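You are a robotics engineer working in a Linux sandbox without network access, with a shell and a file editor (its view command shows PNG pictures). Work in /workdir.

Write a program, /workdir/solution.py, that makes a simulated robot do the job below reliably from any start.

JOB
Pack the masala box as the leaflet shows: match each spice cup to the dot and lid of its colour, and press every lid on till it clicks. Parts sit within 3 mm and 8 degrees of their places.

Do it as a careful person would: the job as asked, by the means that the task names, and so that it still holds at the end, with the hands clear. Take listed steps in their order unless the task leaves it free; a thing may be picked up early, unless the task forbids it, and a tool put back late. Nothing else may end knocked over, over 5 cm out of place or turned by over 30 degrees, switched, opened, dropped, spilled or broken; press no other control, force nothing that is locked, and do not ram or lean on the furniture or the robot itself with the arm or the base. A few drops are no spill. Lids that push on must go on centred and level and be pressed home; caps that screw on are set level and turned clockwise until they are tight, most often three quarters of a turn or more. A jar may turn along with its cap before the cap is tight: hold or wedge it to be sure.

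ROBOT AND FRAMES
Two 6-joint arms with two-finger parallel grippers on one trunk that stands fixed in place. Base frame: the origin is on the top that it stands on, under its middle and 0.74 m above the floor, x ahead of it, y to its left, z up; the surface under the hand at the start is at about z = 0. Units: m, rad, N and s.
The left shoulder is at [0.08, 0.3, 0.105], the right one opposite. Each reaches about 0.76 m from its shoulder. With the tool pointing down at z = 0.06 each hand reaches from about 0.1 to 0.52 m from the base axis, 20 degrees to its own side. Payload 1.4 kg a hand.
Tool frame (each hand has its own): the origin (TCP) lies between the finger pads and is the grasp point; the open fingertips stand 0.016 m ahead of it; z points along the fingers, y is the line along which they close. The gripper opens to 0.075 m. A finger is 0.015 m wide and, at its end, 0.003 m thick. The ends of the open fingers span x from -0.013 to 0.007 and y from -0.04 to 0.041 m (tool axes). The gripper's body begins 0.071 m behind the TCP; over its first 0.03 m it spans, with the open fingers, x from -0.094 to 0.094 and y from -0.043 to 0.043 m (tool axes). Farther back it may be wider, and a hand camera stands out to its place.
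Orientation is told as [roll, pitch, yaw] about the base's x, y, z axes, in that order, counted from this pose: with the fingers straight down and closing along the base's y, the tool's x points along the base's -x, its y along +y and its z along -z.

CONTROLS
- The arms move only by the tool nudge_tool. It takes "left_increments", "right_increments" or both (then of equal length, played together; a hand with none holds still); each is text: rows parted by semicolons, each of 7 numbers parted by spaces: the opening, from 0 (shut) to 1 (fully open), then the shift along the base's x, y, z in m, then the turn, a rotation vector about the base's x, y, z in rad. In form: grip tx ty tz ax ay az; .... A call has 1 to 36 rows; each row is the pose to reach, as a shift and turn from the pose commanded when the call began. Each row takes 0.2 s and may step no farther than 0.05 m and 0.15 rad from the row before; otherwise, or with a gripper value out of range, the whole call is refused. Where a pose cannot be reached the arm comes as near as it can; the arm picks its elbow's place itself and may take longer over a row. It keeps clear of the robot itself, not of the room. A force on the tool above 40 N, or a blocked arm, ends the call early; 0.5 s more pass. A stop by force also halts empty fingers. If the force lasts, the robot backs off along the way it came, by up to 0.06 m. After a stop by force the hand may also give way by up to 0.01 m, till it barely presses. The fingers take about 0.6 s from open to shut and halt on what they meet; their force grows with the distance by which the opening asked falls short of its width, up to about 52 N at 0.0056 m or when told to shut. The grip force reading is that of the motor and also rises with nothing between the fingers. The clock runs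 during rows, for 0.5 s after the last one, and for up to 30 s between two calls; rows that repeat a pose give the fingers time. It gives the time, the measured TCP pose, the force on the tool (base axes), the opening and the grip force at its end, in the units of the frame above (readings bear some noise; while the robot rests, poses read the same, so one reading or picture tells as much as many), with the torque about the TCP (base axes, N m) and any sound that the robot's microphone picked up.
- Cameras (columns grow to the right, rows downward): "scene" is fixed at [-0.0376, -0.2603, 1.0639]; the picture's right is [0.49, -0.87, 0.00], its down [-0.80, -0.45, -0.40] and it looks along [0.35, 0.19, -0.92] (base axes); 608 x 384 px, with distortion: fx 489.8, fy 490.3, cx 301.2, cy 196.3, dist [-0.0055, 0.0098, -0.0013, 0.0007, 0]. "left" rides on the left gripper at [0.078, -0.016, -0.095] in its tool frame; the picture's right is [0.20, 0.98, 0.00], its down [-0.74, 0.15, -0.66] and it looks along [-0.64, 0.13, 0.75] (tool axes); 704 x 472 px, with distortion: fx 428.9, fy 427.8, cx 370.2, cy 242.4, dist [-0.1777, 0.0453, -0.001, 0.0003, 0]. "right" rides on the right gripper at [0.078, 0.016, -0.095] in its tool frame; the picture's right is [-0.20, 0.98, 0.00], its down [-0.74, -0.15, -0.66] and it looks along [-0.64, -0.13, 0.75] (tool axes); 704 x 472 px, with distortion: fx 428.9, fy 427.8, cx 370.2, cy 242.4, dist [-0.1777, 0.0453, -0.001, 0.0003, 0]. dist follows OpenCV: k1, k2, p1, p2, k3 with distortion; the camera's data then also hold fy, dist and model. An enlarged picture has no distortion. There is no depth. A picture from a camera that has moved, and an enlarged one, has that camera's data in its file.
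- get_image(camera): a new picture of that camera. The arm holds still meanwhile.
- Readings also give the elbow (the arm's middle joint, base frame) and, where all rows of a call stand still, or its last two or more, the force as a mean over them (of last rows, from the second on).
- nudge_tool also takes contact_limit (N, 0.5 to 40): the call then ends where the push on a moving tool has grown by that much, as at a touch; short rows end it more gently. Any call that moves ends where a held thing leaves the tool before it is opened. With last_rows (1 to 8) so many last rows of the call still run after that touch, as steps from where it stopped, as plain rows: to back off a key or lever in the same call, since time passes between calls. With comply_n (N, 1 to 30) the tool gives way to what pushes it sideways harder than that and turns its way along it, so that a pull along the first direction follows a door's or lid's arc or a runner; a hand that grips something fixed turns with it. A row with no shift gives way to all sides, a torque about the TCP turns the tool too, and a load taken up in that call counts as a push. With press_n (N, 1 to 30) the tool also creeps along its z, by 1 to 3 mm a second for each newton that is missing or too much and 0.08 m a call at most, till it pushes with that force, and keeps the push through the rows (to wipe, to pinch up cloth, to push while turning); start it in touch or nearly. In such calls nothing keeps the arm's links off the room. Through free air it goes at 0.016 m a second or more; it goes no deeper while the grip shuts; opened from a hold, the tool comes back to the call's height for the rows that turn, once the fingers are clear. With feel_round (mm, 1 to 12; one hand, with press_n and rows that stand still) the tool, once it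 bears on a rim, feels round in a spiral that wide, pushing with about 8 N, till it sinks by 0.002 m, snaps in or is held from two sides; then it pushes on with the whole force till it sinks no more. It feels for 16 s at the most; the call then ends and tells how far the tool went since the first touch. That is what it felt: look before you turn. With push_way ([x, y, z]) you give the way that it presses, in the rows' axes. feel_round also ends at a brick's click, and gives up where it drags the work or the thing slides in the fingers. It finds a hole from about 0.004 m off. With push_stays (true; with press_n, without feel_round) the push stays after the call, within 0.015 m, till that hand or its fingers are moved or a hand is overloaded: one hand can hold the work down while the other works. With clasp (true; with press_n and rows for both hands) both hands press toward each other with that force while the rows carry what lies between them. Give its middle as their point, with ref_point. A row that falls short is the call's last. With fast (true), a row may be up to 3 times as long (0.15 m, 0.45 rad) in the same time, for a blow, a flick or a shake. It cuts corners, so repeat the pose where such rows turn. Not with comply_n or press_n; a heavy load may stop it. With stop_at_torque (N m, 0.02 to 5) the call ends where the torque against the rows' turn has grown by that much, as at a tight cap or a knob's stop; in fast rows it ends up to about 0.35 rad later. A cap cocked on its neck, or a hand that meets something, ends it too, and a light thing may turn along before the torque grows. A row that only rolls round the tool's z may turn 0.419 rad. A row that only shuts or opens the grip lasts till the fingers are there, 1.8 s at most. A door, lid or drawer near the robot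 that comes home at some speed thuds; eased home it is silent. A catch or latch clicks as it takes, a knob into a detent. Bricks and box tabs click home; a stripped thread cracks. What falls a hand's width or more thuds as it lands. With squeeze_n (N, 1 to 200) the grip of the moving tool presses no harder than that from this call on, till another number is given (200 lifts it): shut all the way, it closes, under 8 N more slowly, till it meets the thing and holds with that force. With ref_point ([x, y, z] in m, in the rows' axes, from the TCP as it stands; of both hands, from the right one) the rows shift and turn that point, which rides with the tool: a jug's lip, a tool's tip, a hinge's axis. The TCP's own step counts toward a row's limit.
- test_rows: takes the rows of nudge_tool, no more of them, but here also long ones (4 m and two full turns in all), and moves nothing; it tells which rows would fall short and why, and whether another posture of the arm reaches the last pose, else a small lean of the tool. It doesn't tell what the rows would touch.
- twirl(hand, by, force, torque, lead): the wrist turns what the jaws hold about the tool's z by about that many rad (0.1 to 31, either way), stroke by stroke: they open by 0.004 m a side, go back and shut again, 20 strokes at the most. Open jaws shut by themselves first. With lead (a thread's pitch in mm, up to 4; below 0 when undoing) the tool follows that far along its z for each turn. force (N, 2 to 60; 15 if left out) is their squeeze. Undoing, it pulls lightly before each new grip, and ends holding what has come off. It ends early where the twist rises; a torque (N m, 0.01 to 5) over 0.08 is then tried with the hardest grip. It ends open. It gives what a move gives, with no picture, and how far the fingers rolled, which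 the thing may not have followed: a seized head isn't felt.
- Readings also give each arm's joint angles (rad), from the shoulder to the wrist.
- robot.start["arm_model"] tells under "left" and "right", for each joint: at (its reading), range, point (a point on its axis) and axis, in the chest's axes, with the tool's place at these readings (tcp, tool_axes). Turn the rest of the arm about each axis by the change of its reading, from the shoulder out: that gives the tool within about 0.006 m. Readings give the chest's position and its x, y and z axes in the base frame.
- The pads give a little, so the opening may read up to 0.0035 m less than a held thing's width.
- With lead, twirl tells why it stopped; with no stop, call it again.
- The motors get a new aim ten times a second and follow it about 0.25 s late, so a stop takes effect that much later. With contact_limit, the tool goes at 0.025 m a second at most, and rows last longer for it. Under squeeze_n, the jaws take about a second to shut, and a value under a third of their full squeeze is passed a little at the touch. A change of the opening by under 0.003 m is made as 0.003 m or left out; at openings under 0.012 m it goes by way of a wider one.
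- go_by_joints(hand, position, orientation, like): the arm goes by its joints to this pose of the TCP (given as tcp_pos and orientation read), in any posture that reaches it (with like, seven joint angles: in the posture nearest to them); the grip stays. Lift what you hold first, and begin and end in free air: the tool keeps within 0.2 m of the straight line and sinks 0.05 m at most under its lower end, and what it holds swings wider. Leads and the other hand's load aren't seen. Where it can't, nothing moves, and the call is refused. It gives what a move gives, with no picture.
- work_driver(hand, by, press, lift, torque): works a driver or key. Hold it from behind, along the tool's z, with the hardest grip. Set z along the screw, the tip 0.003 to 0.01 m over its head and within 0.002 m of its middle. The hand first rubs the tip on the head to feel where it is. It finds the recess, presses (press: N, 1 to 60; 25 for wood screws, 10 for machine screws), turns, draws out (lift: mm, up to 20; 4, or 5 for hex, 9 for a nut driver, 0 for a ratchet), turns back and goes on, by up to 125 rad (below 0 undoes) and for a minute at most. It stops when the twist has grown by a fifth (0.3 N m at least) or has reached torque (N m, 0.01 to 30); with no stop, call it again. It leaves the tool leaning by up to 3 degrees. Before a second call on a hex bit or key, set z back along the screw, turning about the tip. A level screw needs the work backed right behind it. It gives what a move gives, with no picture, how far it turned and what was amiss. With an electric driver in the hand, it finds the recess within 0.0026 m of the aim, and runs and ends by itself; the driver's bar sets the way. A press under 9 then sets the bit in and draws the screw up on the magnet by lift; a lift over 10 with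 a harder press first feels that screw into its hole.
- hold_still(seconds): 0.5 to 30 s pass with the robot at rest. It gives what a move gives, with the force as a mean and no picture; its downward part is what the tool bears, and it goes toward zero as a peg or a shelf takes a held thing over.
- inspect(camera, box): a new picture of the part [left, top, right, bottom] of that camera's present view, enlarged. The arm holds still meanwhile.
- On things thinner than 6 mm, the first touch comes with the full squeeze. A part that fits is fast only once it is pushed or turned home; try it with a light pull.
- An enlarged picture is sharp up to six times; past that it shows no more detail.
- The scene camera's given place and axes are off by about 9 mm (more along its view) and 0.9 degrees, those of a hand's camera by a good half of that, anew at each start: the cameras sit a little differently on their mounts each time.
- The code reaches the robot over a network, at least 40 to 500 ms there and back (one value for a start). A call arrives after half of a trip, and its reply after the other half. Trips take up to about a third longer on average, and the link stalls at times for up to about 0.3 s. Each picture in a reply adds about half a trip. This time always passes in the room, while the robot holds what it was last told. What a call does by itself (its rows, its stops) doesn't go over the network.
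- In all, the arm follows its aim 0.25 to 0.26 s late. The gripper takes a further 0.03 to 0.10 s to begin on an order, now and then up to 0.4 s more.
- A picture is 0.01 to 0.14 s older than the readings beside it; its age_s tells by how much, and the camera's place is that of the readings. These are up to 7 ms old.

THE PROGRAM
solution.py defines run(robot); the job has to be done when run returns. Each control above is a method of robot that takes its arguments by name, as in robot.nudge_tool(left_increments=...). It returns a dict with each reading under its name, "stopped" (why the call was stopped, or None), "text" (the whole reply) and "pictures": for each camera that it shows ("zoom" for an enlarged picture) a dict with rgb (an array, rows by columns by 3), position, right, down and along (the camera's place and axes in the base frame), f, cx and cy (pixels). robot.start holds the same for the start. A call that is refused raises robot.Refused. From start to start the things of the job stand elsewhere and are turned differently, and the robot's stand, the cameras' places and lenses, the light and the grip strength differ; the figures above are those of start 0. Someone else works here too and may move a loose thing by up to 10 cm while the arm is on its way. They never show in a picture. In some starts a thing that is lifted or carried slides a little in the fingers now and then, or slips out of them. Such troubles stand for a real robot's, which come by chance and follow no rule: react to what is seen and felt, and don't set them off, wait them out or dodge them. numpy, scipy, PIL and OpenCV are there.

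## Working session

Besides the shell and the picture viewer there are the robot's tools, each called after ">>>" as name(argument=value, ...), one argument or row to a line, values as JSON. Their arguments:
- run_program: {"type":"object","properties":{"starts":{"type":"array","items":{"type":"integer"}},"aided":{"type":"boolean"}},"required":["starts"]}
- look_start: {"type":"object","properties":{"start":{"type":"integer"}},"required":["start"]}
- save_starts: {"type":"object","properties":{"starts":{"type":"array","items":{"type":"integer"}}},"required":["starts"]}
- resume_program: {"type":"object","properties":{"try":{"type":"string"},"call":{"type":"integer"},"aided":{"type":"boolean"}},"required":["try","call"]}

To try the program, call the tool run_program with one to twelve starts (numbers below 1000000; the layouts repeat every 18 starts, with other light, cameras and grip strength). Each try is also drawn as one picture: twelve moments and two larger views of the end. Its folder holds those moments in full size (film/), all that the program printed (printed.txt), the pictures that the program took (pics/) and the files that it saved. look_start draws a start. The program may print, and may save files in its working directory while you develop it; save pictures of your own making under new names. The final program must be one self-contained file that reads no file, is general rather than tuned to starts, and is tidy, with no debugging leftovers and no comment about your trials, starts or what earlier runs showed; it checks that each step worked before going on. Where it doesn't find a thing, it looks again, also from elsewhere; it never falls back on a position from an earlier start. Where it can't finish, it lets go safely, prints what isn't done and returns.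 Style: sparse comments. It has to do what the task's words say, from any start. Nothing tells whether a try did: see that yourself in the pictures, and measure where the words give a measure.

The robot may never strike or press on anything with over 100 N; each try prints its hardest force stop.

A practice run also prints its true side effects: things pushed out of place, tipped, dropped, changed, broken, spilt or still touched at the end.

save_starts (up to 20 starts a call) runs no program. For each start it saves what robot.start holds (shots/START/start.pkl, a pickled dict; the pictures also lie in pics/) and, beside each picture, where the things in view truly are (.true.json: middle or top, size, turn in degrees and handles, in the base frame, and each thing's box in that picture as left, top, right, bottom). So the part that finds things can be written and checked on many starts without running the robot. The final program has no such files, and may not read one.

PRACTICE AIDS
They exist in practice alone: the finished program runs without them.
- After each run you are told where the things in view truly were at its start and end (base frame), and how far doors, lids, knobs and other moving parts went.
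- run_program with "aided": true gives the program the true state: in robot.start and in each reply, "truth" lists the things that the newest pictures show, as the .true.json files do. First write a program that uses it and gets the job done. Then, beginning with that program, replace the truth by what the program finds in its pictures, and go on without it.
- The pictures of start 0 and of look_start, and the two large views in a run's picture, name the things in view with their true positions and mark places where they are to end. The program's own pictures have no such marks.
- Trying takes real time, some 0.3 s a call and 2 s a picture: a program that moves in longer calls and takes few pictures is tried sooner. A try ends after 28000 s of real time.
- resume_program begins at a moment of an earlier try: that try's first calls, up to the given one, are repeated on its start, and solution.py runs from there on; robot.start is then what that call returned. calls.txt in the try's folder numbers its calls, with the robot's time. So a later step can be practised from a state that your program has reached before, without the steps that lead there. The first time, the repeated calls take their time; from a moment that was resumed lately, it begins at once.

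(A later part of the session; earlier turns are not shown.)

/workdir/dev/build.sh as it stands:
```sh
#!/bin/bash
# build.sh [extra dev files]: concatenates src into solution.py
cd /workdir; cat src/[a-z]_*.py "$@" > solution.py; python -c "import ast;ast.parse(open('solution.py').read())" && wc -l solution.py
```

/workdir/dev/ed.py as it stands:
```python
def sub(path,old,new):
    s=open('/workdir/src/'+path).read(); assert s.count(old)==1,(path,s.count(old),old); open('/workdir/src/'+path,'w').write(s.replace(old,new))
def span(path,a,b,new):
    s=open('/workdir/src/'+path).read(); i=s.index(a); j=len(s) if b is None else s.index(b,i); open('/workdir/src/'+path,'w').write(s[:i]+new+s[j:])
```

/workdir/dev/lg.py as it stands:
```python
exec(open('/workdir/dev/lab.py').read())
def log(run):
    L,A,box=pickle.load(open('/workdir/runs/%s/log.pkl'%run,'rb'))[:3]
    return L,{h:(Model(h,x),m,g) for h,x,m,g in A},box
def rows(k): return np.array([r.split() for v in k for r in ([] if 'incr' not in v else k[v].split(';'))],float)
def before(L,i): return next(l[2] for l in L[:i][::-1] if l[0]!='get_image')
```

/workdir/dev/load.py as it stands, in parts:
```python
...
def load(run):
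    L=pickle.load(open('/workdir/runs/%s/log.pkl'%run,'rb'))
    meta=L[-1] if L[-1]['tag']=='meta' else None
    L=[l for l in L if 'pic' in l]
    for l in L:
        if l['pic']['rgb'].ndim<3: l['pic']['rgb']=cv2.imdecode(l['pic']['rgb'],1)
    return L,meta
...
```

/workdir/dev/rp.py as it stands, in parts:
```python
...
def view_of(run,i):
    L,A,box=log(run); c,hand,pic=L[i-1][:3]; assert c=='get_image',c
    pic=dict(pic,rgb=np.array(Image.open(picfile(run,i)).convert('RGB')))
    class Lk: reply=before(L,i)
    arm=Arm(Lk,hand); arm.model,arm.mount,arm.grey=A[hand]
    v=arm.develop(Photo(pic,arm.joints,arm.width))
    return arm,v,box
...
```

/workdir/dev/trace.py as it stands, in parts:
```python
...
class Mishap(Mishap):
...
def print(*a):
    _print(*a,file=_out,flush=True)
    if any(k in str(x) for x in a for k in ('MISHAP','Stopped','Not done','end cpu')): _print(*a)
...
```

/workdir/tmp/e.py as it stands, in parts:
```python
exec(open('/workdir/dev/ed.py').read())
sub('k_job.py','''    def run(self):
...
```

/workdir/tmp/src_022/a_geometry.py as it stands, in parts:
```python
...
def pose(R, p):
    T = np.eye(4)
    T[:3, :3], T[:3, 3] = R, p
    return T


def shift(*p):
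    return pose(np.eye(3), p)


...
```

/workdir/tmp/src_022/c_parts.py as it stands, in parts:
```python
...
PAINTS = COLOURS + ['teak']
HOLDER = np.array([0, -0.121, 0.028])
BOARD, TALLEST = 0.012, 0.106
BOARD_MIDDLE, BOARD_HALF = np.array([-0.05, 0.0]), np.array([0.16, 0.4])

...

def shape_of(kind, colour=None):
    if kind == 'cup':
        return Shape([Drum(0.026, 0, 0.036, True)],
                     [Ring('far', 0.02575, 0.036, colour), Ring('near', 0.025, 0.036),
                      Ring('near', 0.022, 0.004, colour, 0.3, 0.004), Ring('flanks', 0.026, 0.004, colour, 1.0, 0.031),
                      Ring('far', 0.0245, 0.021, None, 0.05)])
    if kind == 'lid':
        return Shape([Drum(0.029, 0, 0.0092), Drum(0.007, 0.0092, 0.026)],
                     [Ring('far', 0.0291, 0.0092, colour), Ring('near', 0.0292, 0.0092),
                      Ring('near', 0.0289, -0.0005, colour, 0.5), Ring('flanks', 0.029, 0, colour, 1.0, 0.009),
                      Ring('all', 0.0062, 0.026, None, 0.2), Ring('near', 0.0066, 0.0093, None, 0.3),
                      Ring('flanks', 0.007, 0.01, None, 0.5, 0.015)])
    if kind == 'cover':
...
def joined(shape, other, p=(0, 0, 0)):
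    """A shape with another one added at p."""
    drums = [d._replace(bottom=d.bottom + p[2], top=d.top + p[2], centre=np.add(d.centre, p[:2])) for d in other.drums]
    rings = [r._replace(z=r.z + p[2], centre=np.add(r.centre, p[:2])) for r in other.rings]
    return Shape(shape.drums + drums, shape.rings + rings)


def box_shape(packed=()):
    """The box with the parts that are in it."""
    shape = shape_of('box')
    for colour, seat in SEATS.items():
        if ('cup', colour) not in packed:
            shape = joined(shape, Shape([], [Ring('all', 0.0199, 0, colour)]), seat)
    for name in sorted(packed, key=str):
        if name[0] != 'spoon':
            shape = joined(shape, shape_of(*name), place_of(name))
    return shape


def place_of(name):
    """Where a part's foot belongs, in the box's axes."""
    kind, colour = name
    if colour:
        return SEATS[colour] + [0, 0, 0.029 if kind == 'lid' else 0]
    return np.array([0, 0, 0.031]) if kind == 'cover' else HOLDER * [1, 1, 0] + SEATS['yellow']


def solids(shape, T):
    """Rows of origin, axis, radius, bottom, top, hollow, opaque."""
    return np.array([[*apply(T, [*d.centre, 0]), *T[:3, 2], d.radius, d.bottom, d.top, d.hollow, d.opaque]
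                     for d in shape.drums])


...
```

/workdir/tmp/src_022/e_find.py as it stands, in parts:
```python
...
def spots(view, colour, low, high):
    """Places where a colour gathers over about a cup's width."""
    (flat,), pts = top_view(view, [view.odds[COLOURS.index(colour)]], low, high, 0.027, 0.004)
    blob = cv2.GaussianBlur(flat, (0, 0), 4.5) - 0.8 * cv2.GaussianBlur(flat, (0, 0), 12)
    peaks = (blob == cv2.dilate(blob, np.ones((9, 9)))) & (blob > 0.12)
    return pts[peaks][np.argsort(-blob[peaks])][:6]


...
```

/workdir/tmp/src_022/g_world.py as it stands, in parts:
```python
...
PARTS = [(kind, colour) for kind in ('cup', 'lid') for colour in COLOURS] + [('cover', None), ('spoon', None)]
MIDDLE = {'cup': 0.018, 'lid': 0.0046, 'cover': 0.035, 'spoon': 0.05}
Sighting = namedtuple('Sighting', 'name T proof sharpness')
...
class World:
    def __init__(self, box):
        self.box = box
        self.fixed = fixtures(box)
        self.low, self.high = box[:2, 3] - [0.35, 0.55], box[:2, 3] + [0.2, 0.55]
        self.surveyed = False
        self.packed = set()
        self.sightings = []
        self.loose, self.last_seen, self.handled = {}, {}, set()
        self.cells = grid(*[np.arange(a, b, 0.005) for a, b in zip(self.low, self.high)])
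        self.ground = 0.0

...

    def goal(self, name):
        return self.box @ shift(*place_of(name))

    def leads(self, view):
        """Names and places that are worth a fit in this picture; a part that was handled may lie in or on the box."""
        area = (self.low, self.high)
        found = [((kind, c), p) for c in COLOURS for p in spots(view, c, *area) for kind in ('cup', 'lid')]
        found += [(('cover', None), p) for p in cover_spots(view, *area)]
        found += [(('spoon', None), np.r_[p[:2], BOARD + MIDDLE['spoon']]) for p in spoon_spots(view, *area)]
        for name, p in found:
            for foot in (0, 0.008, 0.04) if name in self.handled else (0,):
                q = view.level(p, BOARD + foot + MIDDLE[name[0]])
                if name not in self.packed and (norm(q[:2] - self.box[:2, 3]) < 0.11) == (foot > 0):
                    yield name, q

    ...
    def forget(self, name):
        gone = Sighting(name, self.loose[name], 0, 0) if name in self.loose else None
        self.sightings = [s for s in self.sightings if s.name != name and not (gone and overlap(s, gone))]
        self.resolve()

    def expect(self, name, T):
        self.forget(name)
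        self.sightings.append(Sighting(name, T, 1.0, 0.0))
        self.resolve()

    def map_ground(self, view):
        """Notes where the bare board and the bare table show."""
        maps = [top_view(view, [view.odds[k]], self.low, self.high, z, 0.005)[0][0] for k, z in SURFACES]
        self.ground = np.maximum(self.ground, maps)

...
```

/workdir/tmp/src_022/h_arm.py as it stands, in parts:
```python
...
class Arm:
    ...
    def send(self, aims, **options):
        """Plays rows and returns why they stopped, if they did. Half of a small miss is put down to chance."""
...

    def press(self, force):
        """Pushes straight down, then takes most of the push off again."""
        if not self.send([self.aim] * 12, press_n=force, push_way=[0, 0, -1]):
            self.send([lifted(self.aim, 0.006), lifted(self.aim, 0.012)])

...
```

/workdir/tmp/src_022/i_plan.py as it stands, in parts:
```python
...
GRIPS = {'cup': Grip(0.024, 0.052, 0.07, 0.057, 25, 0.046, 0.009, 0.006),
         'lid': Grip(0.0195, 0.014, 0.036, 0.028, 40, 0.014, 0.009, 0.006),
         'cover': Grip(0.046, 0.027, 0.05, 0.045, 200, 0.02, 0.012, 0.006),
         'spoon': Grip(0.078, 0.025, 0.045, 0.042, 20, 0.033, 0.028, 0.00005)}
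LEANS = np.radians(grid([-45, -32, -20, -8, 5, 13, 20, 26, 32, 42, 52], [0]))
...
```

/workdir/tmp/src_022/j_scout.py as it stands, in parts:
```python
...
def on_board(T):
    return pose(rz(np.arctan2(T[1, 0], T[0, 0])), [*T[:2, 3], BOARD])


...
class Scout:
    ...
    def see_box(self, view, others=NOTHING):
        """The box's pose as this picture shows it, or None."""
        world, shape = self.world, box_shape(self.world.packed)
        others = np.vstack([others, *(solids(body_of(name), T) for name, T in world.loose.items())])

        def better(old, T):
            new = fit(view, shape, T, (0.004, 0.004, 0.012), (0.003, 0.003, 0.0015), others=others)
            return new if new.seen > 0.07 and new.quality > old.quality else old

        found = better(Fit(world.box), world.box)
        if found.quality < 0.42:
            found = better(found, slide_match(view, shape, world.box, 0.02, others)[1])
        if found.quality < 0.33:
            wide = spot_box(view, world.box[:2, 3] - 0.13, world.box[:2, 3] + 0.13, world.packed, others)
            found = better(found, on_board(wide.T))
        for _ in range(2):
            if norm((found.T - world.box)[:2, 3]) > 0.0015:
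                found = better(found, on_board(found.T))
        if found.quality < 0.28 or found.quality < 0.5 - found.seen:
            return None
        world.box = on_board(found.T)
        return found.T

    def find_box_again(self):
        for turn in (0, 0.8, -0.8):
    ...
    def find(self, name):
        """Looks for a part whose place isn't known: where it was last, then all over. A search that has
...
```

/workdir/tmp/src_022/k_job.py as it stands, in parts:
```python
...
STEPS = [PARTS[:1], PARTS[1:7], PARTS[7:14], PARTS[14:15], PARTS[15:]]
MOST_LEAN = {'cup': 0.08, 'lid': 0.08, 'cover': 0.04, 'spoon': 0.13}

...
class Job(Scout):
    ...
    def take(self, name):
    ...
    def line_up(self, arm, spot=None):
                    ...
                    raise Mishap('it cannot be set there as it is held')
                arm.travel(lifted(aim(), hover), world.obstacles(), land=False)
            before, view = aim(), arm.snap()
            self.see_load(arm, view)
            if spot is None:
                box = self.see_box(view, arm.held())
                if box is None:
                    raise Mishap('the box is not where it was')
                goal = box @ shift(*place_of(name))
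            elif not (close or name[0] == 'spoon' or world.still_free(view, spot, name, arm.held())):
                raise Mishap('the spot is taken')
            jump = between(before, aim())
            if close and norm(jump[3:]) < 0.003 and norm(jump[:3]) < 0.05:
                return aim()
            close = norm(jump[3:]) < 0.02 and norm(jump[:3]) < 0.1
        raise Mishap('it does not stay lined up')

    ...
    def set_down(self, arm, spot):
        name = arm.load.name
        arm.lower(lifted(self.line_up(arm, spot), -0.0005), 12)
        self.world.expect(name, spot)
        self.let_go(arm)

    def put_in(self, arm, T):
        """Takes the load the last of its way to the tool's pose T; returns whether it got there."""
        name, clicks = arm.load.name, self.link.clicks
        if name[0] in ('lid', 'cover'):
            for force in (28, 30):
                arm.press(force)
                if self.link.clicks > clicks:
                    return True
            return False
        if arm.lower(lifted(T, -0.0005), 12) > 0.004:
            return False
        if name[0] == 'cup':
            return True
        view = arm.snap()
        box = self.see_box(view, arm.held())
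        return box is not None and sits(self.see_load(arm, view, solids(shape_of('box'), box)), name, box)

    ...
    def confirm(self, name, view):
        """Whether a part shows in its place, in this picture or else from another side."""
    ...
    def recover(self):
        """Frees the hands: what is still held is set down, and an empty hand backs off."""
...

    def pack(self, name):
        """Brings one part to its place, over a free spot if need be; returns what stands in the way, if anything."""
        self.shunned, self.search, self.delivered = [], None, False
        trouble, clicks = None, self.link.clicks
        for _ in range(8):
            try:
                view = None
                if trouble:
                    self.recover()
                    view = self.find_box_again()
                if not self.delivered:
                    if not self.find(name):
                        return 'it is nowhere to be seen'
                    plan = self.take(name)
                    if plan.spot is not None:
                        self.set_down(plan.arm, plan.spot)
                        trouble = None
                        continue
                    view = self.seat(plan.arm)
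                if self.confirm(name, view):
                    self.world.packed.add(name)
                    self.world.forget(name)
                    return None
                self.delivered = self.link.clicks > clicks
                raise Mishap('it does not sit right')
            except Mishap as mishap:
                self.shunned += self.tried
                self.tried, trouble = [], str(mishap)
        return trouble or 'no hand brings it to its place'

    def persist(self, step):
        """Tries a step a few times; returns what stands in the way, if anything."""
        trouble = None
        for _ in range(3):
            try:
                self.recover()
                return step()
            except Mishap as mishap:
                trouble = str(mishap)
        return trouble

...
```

>>> resume_program(
  try="022_start213",
  call=357,
  aided=true,
)

```text
start 213: the program ran to its end; ended at 566 s after 53 calls; force stops 0; side effects: db cumin lid is still touched; picture: runs/029_start213/film.png
truly, at the start (base frame, m): turmeric cup middle [0.482, 0.011, 0.03], turned 138.0 degrees; chilli cup middle [0.332, 0.015, 0.03], turned -93.0 degrees; fennel cup middle [0.475, 0.156, 0.03], turned 154.0 degrees; salt cup middle [0.4, 0.0, 0.03], turned -90.0 degrees; mustard cup middle [0.21, 0.123, 0.027], turned 5.0 degrees; cumin cup middle [0.257, -0.003, 0.03], turned -80.0 degrees; coriander cup middle [0.4, 0.09, 0.03], turned -90.0 degrees; spice spoon middle [0.271, -0.53, 0.059], turned -90.0 degrees; spice cup lid middle [0.309, 0.111, 0.025], turned 131.0 degrees; spice cup lid middle [0.367, -0.357, 0.025], turned -73.0 degrees; spice cup lid middle [0.227, -0.464, 0.025], turned -29.0 degrees;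 spice cup lid middle [0.265, -0.26, 0.025], turned -90.0 degrees; spice cup lid middle [0.244, 0.238, 0.022], turned -158.0 degrees; spice cup lid middle [0.25, -0.09, 0.025], turned 111.0 degrees; masala box lid middle [0.432, -0.538, 0.042], turned -5.0 degrees; masala box middle [0.43, -0.184, 0.032], turned -90.0 degrees
truly, at the end (base frame, m): turmeric cup middle [0.432, -0.17, 0.034], turned 122.0 degrees; chilli cup middle [0.431, -0.232, 0.034], turned -41.0 degrees; fennel cup middle [0.486, -0.202, 0.034], turned 15.0 degrees; mustard cup middle [0.432, -0.106, 0.034], turned 72.0 degrees; cumin cup middle [0.377, -0.137, 0.034], turned -144.0 degrees; coriander cup middle [0.377, -0.201, 0.034], turned -112.0 degrees; spice spoon middle [0.271, -0.53, 0.059], turned -90.0 degrees; spice cup lid middle [0.432, -0.17, 0.058], turned -101.0 degrees; spice cup lid middle [0.431, -0.232, 0.058], turned 83.0 degrees; spice cup lid middle [0.486, -0.202, 0.058], turned -52.0 degrees; spice cup lid middle [0.486, -0.139, 0.058], turned -15.0 degrees; spice cup lid middle [0.432, -0.106, 0.058], turned -75.0 degrees; spice cup lid middle [0.379, -0.139, 0.062], turned -160.0 degrees; masala box lid middle [0.432, -0.538, 0.042], turned -5.0 degrees; spice parts board middle [0.38, -0.17, 0.017], turned -90.0 degrees; masala box middle [0.431, -0.184, 0.032], turned -90.0 degrees
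ars again, or is held from two sides; the commanded pose is now the measured one']
      [([0.431, -0.169, 0.034], 0), ([0.377, -0.14, 0.036], 4), ([0.379, -0.142, 0.061], 5)]
(-7, 1) moved [ 2.9 -3.4 -3.6] z 0.0791 [1.0, -1.9, 4.4]
      [([0.431, -0.169, 0.034], 0), ([0.375, -0.138, 0.034], 0), ([0.372, -0.134, 0.069], 6)] -> [([0.431, -0.169, 0.034], 0), ([0.378, -0.14, 0.036], 4), ([0.375, -0.138, 0.067], 4)]
   feel 4.3 s [ 2.7 -1.6 -7.2] [-0.6, 0.4, 1.0] stopped in row 2 (left hand): it sank and bears again, or is held from two sides; the commanded pose is now the measured one ["left joints allow a turn about the tool's z of: [2.094, -2.094]", 'the left tool went since the first touch: [0.002, -0.0013, -0.0073]', 'stopped in row 2 (left hand): it sank and bears again, or is held from two sides; the commanded pose is now the measured one']
      [([0.431, -0.169, 0.034], 0), ([0.377, -0.139, 0.034], 0), ([0.377, -0.14, 0.06], 2)]
(-3, 5) moved [ 4.2 -5.5 -6.1] z 0.0769 [-0.6, -1.0, 4.0]
      [([0.431, -0.169, 0.034], 0), ([0.377, -0.139, 0.034], 0), ([0.374, -0.131, 0.07], 3)] -> [([0.431, -0.169, 0.034], 0), ([0.377, -0.139, 0.034], 1), ([0.379, -0.137, 0.065], 1)]
   feel 3.4 s [-0.3 -2.2 -5.8] [-0.9, 0.7, 1.9] stopped in row 2 (left hand): it sank and bears again, or is held from two sides; the commanded pose is now the measured one ["left joints allow a turn about the tool's z of: [2.094, -2.094]", 'the left tool went since the first touch: [-0.0004, -0.0012, -0.0061]', 'stopped in row 2 (left hand): it sank and bears again, or is held from two sides; the commanded pose is now the measured one']
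      [([0.431, -0.169, 0.034], 0), ([0.377, -0.139, 0.034], 1), ([0.378, -0.139, 0.059], 1)]
(-2, -6) moved [ 2.2 -2.7 -6.8] z 0.0764 [1.0, -1.4, 5.6]
      [([0.431, -0.169, 0.034], 0), ([0.377, -0.138, 0.034], 0), ([0.377, -0.142, 0.071], 1)] -> [([0.431, -0.169, 0.034], 0), ([0.377, -0.139, 0.034], 0), ([0.38, -0.145, 0.065], 0)]
   feel 16.9 s [ 4.5  2.4 -6.1] [-2.9, 3.8, 4.5] None ["left joints allow a turn about the tool's z of: [2.094, -2.094]", 'the left tool went since the first touch: [0.0023, 0.001, -0.0048]']
      [([0.432, -0.17, 0.034], 0), ([0.377, -0.138, 0.034], 0), ([0.381, -0.143, 0.061], 10)]
(3, 2) moved [ -0.3  -4.2 -12.3] z 0.0722 [-0.9, -1.3, 2.9]
      [([0.432, -0.17, 0.034], 0), ([0.377, -0.136, 0.036], 6), ([0.379, -0.134, 0.073], 12)] -> [([0.432, -0.17, 0.034], 0), ([0.377, -0.137, 0.034], 0), ([0.379, -0.139, 0.062], 11)]
```

```bash
cd /workdir && dev/build.sh >/dev/null; cat dev/lab.py | head -20; cat > dev/ev9.py <<'E'
# cup offsets in their seats, from all pictures of the box
exec(open('/workdir/dev/rp.py').read())
import sys
for run in sys.argv[1:]:
    ST=pickle.load(open('/workdir/runs/%s/log.pkl'%run,'rb'))[3]
    res={c:[] for c in COLOURS}
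    for _,i,box,packed,loose,others in ST:
        if ('lid','orange') in packed: break
        arm,v,_=view_of(run,i)
        w=World(box); w.packed=packed; w.loose=loose
        class S: world=w
        B=Scout.see_box(S,v,others)
        if B is None: continue
        for c in COLOURS:
            n=('cup',c)
            if n in packed and ('lid',c) not in packed:
                f=fit(v,shape_of(*n),B@shift(*place_of(n)),0.003,(0.002,0.002,0.0003),(4,3,2,1.5,1.2),np.vstack([w.solids(n),others]))
                if f.seen>0.4 and f.quality>0.4: res[c].append(np.r_[(inv(B@shift(*place_of(n)))@f.T)[:2,3]*1e3,f.seen,f.quality])
    for c in COLOURS:
        r=np.array(res[c])
        if len(r): print(run,c,len(r),'med',np.median(r[:,:2],0).round(1),'sd',r[:,:2].std(0).round(1),'last',r[-3:,:3].round(1).tolist())
E
python dev/ev9.py 020_start101 020_start105 020_start112
```

```text
# camera pose of every picture from the upright things and the box dots
exec(open('/workdir/dev/load.py').read())
for f in sorted(glob.glob('/workdir/src/[a-z]_*.py')): exec(compile(open(f).read(),f,'exec'))
NAME=dict(turmeric='yellow',chilli='red',fennel='green',salt='white',mustard='black',cumin='blue',coriander='orange')
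def things(run):
    st=int(run.split('start')[1]); out={}
    L,m=load(run); lids=[]
    for t in m['things']:
        n=t['name']
        if n.endswith(' cup'): out['cup',NAME[n.split()[0]]]=t
        elif n=='masala box lid': out['cover',None]=t
        elif n=='spice spoon': out['spoon',None]=t
    full=max([l['truth'] for l in L],key=lambda T:sum(t['name']=='spice cup lid' for t in T))
    lids=[t for t in full if t['name']=='spice cup lid']
    if len(lids)<7:
        import functools
        al=[t for t in m['things'] if t['name']=='spice cup lid']; key=lambda t:tuple(t['centre']); before=set()
        for l in L+[{'truth':json.load(open(f))} for f in []]:
            s=[key(t) for t in l['truth'] if t['name']=='spice cup lid']
            before|={(a,b) for i,a in enumerate(s) for b in s[i+1:]}
020_start101 yellow 4 med [ 0.4 -0. ] sd [0.  0.2] last [[0.4, 0.4, 0.8], [0.3, 0.1, 0.9], [0.4, -0.1, 0.6]]
020_start101 red 10 med [0.2 0.2] sd [0.1 0.1] last [[0.2, 0.2, 0.9], [0.2, 0.2, 0.9], [0.4, 0.4, 0.5]]
020_start101 green 10 med [ 0.1 -0.1] sd [0.2 0.1] last [[0.1, -0.1, 0.8], [0.3, 0.1, 0.8], [-0.2, -0.3, 0.5]]
020_start101 white 12 med [0.2 0.7] sd [0.3 0.6] last [[0.2, 0.2, 0.9], [0.2, 0.2, 0.9], [0.2, 1.0, 0.5]]
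020_start101 black 11 med [-0.4 -1. ] sd [0.2 0.2] last [[-0.3, -0.7, 0.5], [-0.4, -0.7, 0.6], [-0.4, -0.6, 0.5]]
020_start101 blue 6 med [-0.1  0.3] sd [0.1 0.1] last [[-0.0, 0.4, 1.0], [-0.1, 0.4, 1.0], [-0.2, 0.4, 0.5]]
020_start101 orange 6 med [-0.2 -0.2] sd [0.1 0.2] last [[-0.1, 0.1, 0.9], [-0.1, -0.0, 0.8], [-0.4, -0.5, 0.5]]
020_start105 yellow 4 med [-0.4  0.5] sd [0.2 0.6] last [[-0.2, 0.6, 0.9], [-0.5, 0.3, 0.8], [-0.3, 1.0, 0.5]]
020_start105 red 13 med [-0.1 -0.5] sd [0.1 0.2] last [[-0.3, -0.2, 0.9], [-0.2, -0.2, 0.9], [-0.4, -0.7, 0.5]]
020_start105 green 10 med [-0.2 -0. ] sd [0.3 0.2] last [[-0.3, -0.0, 0.7], [-0.5, -0.1, 0.8], [-1.0, -0.7, 0.5]]
020_start105 white 13 med [-0.5 -0. ] sd [0.3 0.2] last [[-0.8, -0.0, 0.8], [-0.7, -0.2, 0.9], [-0.3, 0.3, 0.5]]
020_start105 black 14 med [-0.1  0.7] sd [0.4 0.3] last [[-0.6, 0.2, 0.5], [-0.8, 0.4, 0.4], [-0.9, 0.7, 0.6]]
020_start105 blue 5 med [0.1 0.1] sd [0.1 0.1] last [[0.2, 0.2, 0.8], [0.2, 0.1, 0.5], [-0.0, -0.0, 0.6]]
020_start105 orange 5 med [ 0.1 -0.5] sd [0.3 0.7] last [[0.3, -1.6, 0.7], [0.1, -0.7, 0.8], [-0.1, -0.2, 0.5]]
020_start112 yellow 11 med [ 0.2 -0.2] sd [0.6 0.3] last [[-1.0, -0.4, 0.4], [-0.2, -0.9, 0.6], [0.1, -0.7, 0.5]]
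020_start112 red 15 med [-0.2 -0. ] sd [0.2 0.2] last [[0.0, -0.2, 0.9], [-0.0, -0.2, 0.9], [-0.5, 0.2, 0.7]]
020_start112 green 17 med [-0.1  0.3] sd [0.2 0.3] last [[-0.1, 0.1, 0.6], [-0.2, 0.0, 0.7], [0.2, 0.1, 0.5]]
020_start112 white 10 med [-0.7  0.4] sd [0.6 0.5] last [[-0.7, -0.4, 0.7], [-0.8, 0.6, 0.7], [-1.3, 0.5, 0.5]]
020_start112 black 11 med [-0.1  0.2] sd [0.5 0.3] last [[0.0, -0.3, 0.8], [-0.8, 0.3, 0.8], [-1.7, -0.6, 0.6]]
020_start112 blue 8 med [-0.   0.2] sd [0.3 0.4] last [[-0.0, 0.3, 0.5], [-0.8, 1.1, 0.7], [-0.3, 0.0, 0.6]]
020_start112 orange 6 med [-0.4 -0. ] sd [0.6 0.3] last [[-0.5, -0.4, 0.7], [-0.4, 0.1, 0.8], [-1.0, 0.0, 0.7]]
```

```bash
cd /workdir && cat dev/ed.py dev/mkresume.py && cat > tmp/edit.py <<'E'
exec(open('/workdir/dev/ed.py').read())
sub('c_parts', """HOLDER = np.array([0, -0.121, 0.028])
""", """HOLDER = np.array([0, -0.121, 0.028])
LID_ON_CUP = np.array([0, 0, 0.029])
""")
sub('c_parts', """def shape_of(kind, colour=None):
    if kind == 'cup':""", """def shape_of(kind, colour=None):
    \"\"\"A jar is a cup with its lid on, the cover is the glass lid, and the stub is what the spoon first stands in.\"\"\"
    if kind == 'jar':
        return joined(shape_of('cup', colour), shape_of('lid', colour), LID_ON_CUP)
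    if kind == 'cup':""")
sub('c_parts', "return SEATS[colour] + [0, 0, 0.029 if kind == 'lid' else 0]", "return SEATS[colour] + LID_ON_CUP * (kind == 'lid')")
sub('g_world', "MIDDLE = {'cup': 0.018, 'lid'", "MIDDLE = {'cup': 0.018, 'jar': 0.018, 'lid'")
sub('g_world', """        self.packed = set()
""", """        self.packed, self.closed, self.play = set(), set(), {}
""")
sub('g_world', """    def goal(self, name):
        return self.box @ shift(*place_of(name))
""", """    def goal(self, name, box=None):
        play = self.play.get(name[1], 0) if name[0] == 'lid' else 0
        return (self.box if box is None else box) @ shift(*place_of(name) + play)

    def see_play(self, view, box, others):
        \"\"\"Notes how far each open cup stands from the middle of its seat.\"\"\"
        for name in self.packed:
            if name[0] == 'cup' and ('lid', name[1]) not in self.packed:
                seat = self.goal(name, box)
                found = fit(view, shape_of(*name), seat, 0.003, (0.002, 0.002, 0.0003),
                            others=np.vstack([self.solids(name), others]))
                if found.seen > 0.65 and found.quality > 0.45:
                    self.play[name[1]] = np.clip((inv(seat) @ found.T)[:3, 3], -0.002, 0.002) * [1, 1, 0]
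""")
sub('g_world', """        found = [((kind, c), p) for c in COLOURS for p in spots(view, c, *area) for kind in ('cup', 'lid')]
""", """        found = [((kind, c), p) for c in COLOURS for p in spots(view, c, *area)
                 for kind in (['jar'] if c in self.closed else ['cup', 'lid'])]
""")
sub('j_scout', """        world.box = on_board(found.T)
        return found.T
""", """        world.box = on_board(found.T)
        world.see_play(view, found.T, others)
        return found.T
""")
sub('h_arm', """    def press(self, force):
        \"\"\"Pushes straight down, then takes most of the push off again.\"\"\"
""", """    def touch(self, T):
        \"\"\"Bears down lightly, and returns the height that is left above a pose.\"\"\"
        self.send([self.aim] * 8, press_n=5, push_way=[0, 0, -1])
        return self.T[2, 3] - T[2, 3]

    def press(self, force):
        \"\"\"Pushes straight down, then takes most of the push off again.\"\"\"
""")
sub('i_plan', """         'lid': Grip(0.0195, 0.014, 0.036, 0.028, 40, 0.014, 0.009, 0.006),
""", """         'lid': Grip(0.0195, 0.014, 0.036, 0.028, 40, 0.014, 0.009, 0.006),
         'jar': Grip(0.0485, 0.014, 0.036, 0.028, 200, 0.046, 0.009, 0.006),
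""")
sub('k_job', "MOST_LEAN = {'cup': 0.08, 'lid': 0.08,", "MOST_LEAN = {'cup': 0.08, 'jar': 0.08, 'lid': 0.08,")
sub('k_job', "                goal = box @ shift(*place_of(name))\n", "                goal = world.goal(name, box)\n")
sub('k_job', """        if name[0] in ('lid', 'cover'):
            for force""", """        if name[0] in ('lid', 'cover'):
            if arm.touch(T) > 0.0035 and self.link.clicks == clicks:
                return False
            for force""")
sub('k_job', """        if name[0] == 'cup':
            return True
""", """        if name[0] != 'spoon':
            return True
""")
E
python tmp/edit.py && sed -n '/def pack(/,/def withdraw/p' src/k_job.py | head -5
```

```text
def sub(path,old,new):
    s=open('/workdir/src/'+path).read(); assert s.count(old)==1,(path,s.count(old),old); open('/workdir/src/'+path,'w').write(s.replace(old,new))
def span(path,a,b,new):
    s=open('/workdir/src/'+path).read(); i=s.index(a); j=len(s) if b is None else s.index(b,i); open('/workdir/src/'+path,'w').write(s[:i]+new+s[j:])
# mkresume.py RUN NPACKED : writes tmp/resume.py, which restores the calibration and goes on from part NPACKED
import sys,pickle,base64
L,A,box=pickle.load(open('/workdir/runs/%s/log.pkl'%sys.argv[1],'rb'))[:3]
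open('/workdir/tmp/resume.py','w').write('''
import base64 as _b
def _resume(self):
    A,box=_pickle.loads(_b.b64decode(%r))
    for arm,(h,x,m,g) in zip(self.arms,A): arm.model,arm.mount,arm.grey=Model(h,x),m,g
    self.world=w=World(box); w.packed=set(PARTS[:%d]); w.surveyed=len(w.packed)>=15
    w.last_seen[('spoon',None)]=box[:3,3]+[-.16,-.36,0]
    if not w.surveyed:
        for arm,T in sorted(self.tour(8),key=lambda s:s[0].hand):
            v=self.look(arm,T)
            if v: w.observe(v,.5)
        w.surveyed=True
Job.survey=_resume
'''%(base64.b64encode(pickle.dumps((A,box))),int(sys.argv[2])))Traceback (most recent call last):
  File "/workdir/tmp/edit.py", line 2, in <module>
    sub('c_parts', """HOLDER = np.array([0, -0.121, 0.028])
    ~~~^^^^^^^^^^^^^^^^^^^^^^^^^^^^^^^^^^^^^^^^^^^^^^^^^^^^
    """, """HOLDER = np.array([0, -0.121, 0.028])
    ^^^^^^^^^^^^^^^^^^^^^^^^^^^^^^^^^^^^^^^^^^^^^
    LID_ON_CUP = np.array([0, 0, 0.029])
    ^^^^^^^^^^^^^^^^^^^^^^^^^^^^^^^^^^^^
    """)
    ^^^^
  File "<string>", line 2, in sub
FileNotFoundError: [Errno 2] No such file or directory: '/workdir/src/c_parts'
```

```bash
cd /workdir && sed -i "s#'/workdir/src/'+path#'/workdir/src/'+path.removesuffix('.py')+'.py'#g" dev/ed.py && cat >> tmp/edit.py <<'E'
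span('k_job', "    def pack(self, name):", "    def persist(", '''    def next_part(self, name):
        """What has to move for a part to be packed: a lid's cup goes first, and the two stay together once closed."""
        cup = ('cup', name[1])
        if name[1] in self.world.closed:
            return 'jar', name[1]
        return cup if name[1] and cup not in self.world.packed else name

    def check_cup(self, lid, view):
        """A lid that had to be put aside may have upset its cup."""
        world, cup = self.world, ('cup', lid[1])
        if lid in world.handled and lid in world.loose and cup in world.packed and not self.confirm(cup, view):
            world.unpack(cup)

    def pack(self, name):
        """Brings one part to its place, over a free spot if need be; returns what stands in the way, if anything."""
        world, trouble, clicks = self.world, None, self.link.clicks
        self.shunned, self.search, self.delivered = [], None, False
        for _ in range(10):
            try:
                view = None
                if trouble:
                    self.recover()
                    view = self.find_box_again()
                    if name[0] == 'lid' and not self.delivered:
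                        self.check_cup(name, view)
                part, trouble = self.next_part(name), None
                if not self.delivered:
                    if not self.find(part):
                        return 'it is nowhere to be seen'
                    plan = self.take(part)
                    if plan.spot is not None:
                        self.set_down(plan.arm, plan.spot)
                        continue
                    view = self.seat(plan.arm)
                sitting, clicked = self.confirm(part, view), self.link.clicks > clicks
                self.delivered = clicked and part[0] == 'cover'
                if not sitting:
                    if clicked and part[0] == 'lid':
                        world.unpack(('jar', part[1]))
                    raise Mishap('it does not sit right')
                world.pack(part)
                if name in world.packed:
                    return None
            except Mishap as mishap:
                self.shunned += self.tried
                self.tried, trouble = [], str(mishap)
        return trouble or 'no hand brings it to its place'

''')
sub('g_world', """    def map_ground(self, view):""", """    def pack(self, name):
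        self.forget(name)
        self.packed |= {('cup', name[1]), ('lid', name[1])} if name[0] == 'jar' else {name}

    def unpack(self, name):
        \"\"\"Counts a cup or jar as loose again, about where it belongs.\"\"\"
        self.packed.discard(('cup', name[1]))
        if name[0] == 'jar':
            self.closed.add(name[1])
            self.forget(('lid', name[1]))
        self.handled.add(name)
        self.expect(name, self.goal(name))

    def map_ground(self, view):""")
sub('g_world', """        found = [((kind, c), p) for c in COLOURS for p in spots(view, c, *area)
                 for kind in""", """        found = [((kind, c), p) for c in COLOURS if ('lid', c) not in self.packed for p in spots(view, c, *area)
                 for kind in""")
E
python tmp/edit.py && dev/build.sh dev/trace.py
```

```text
1835 solution.py
```

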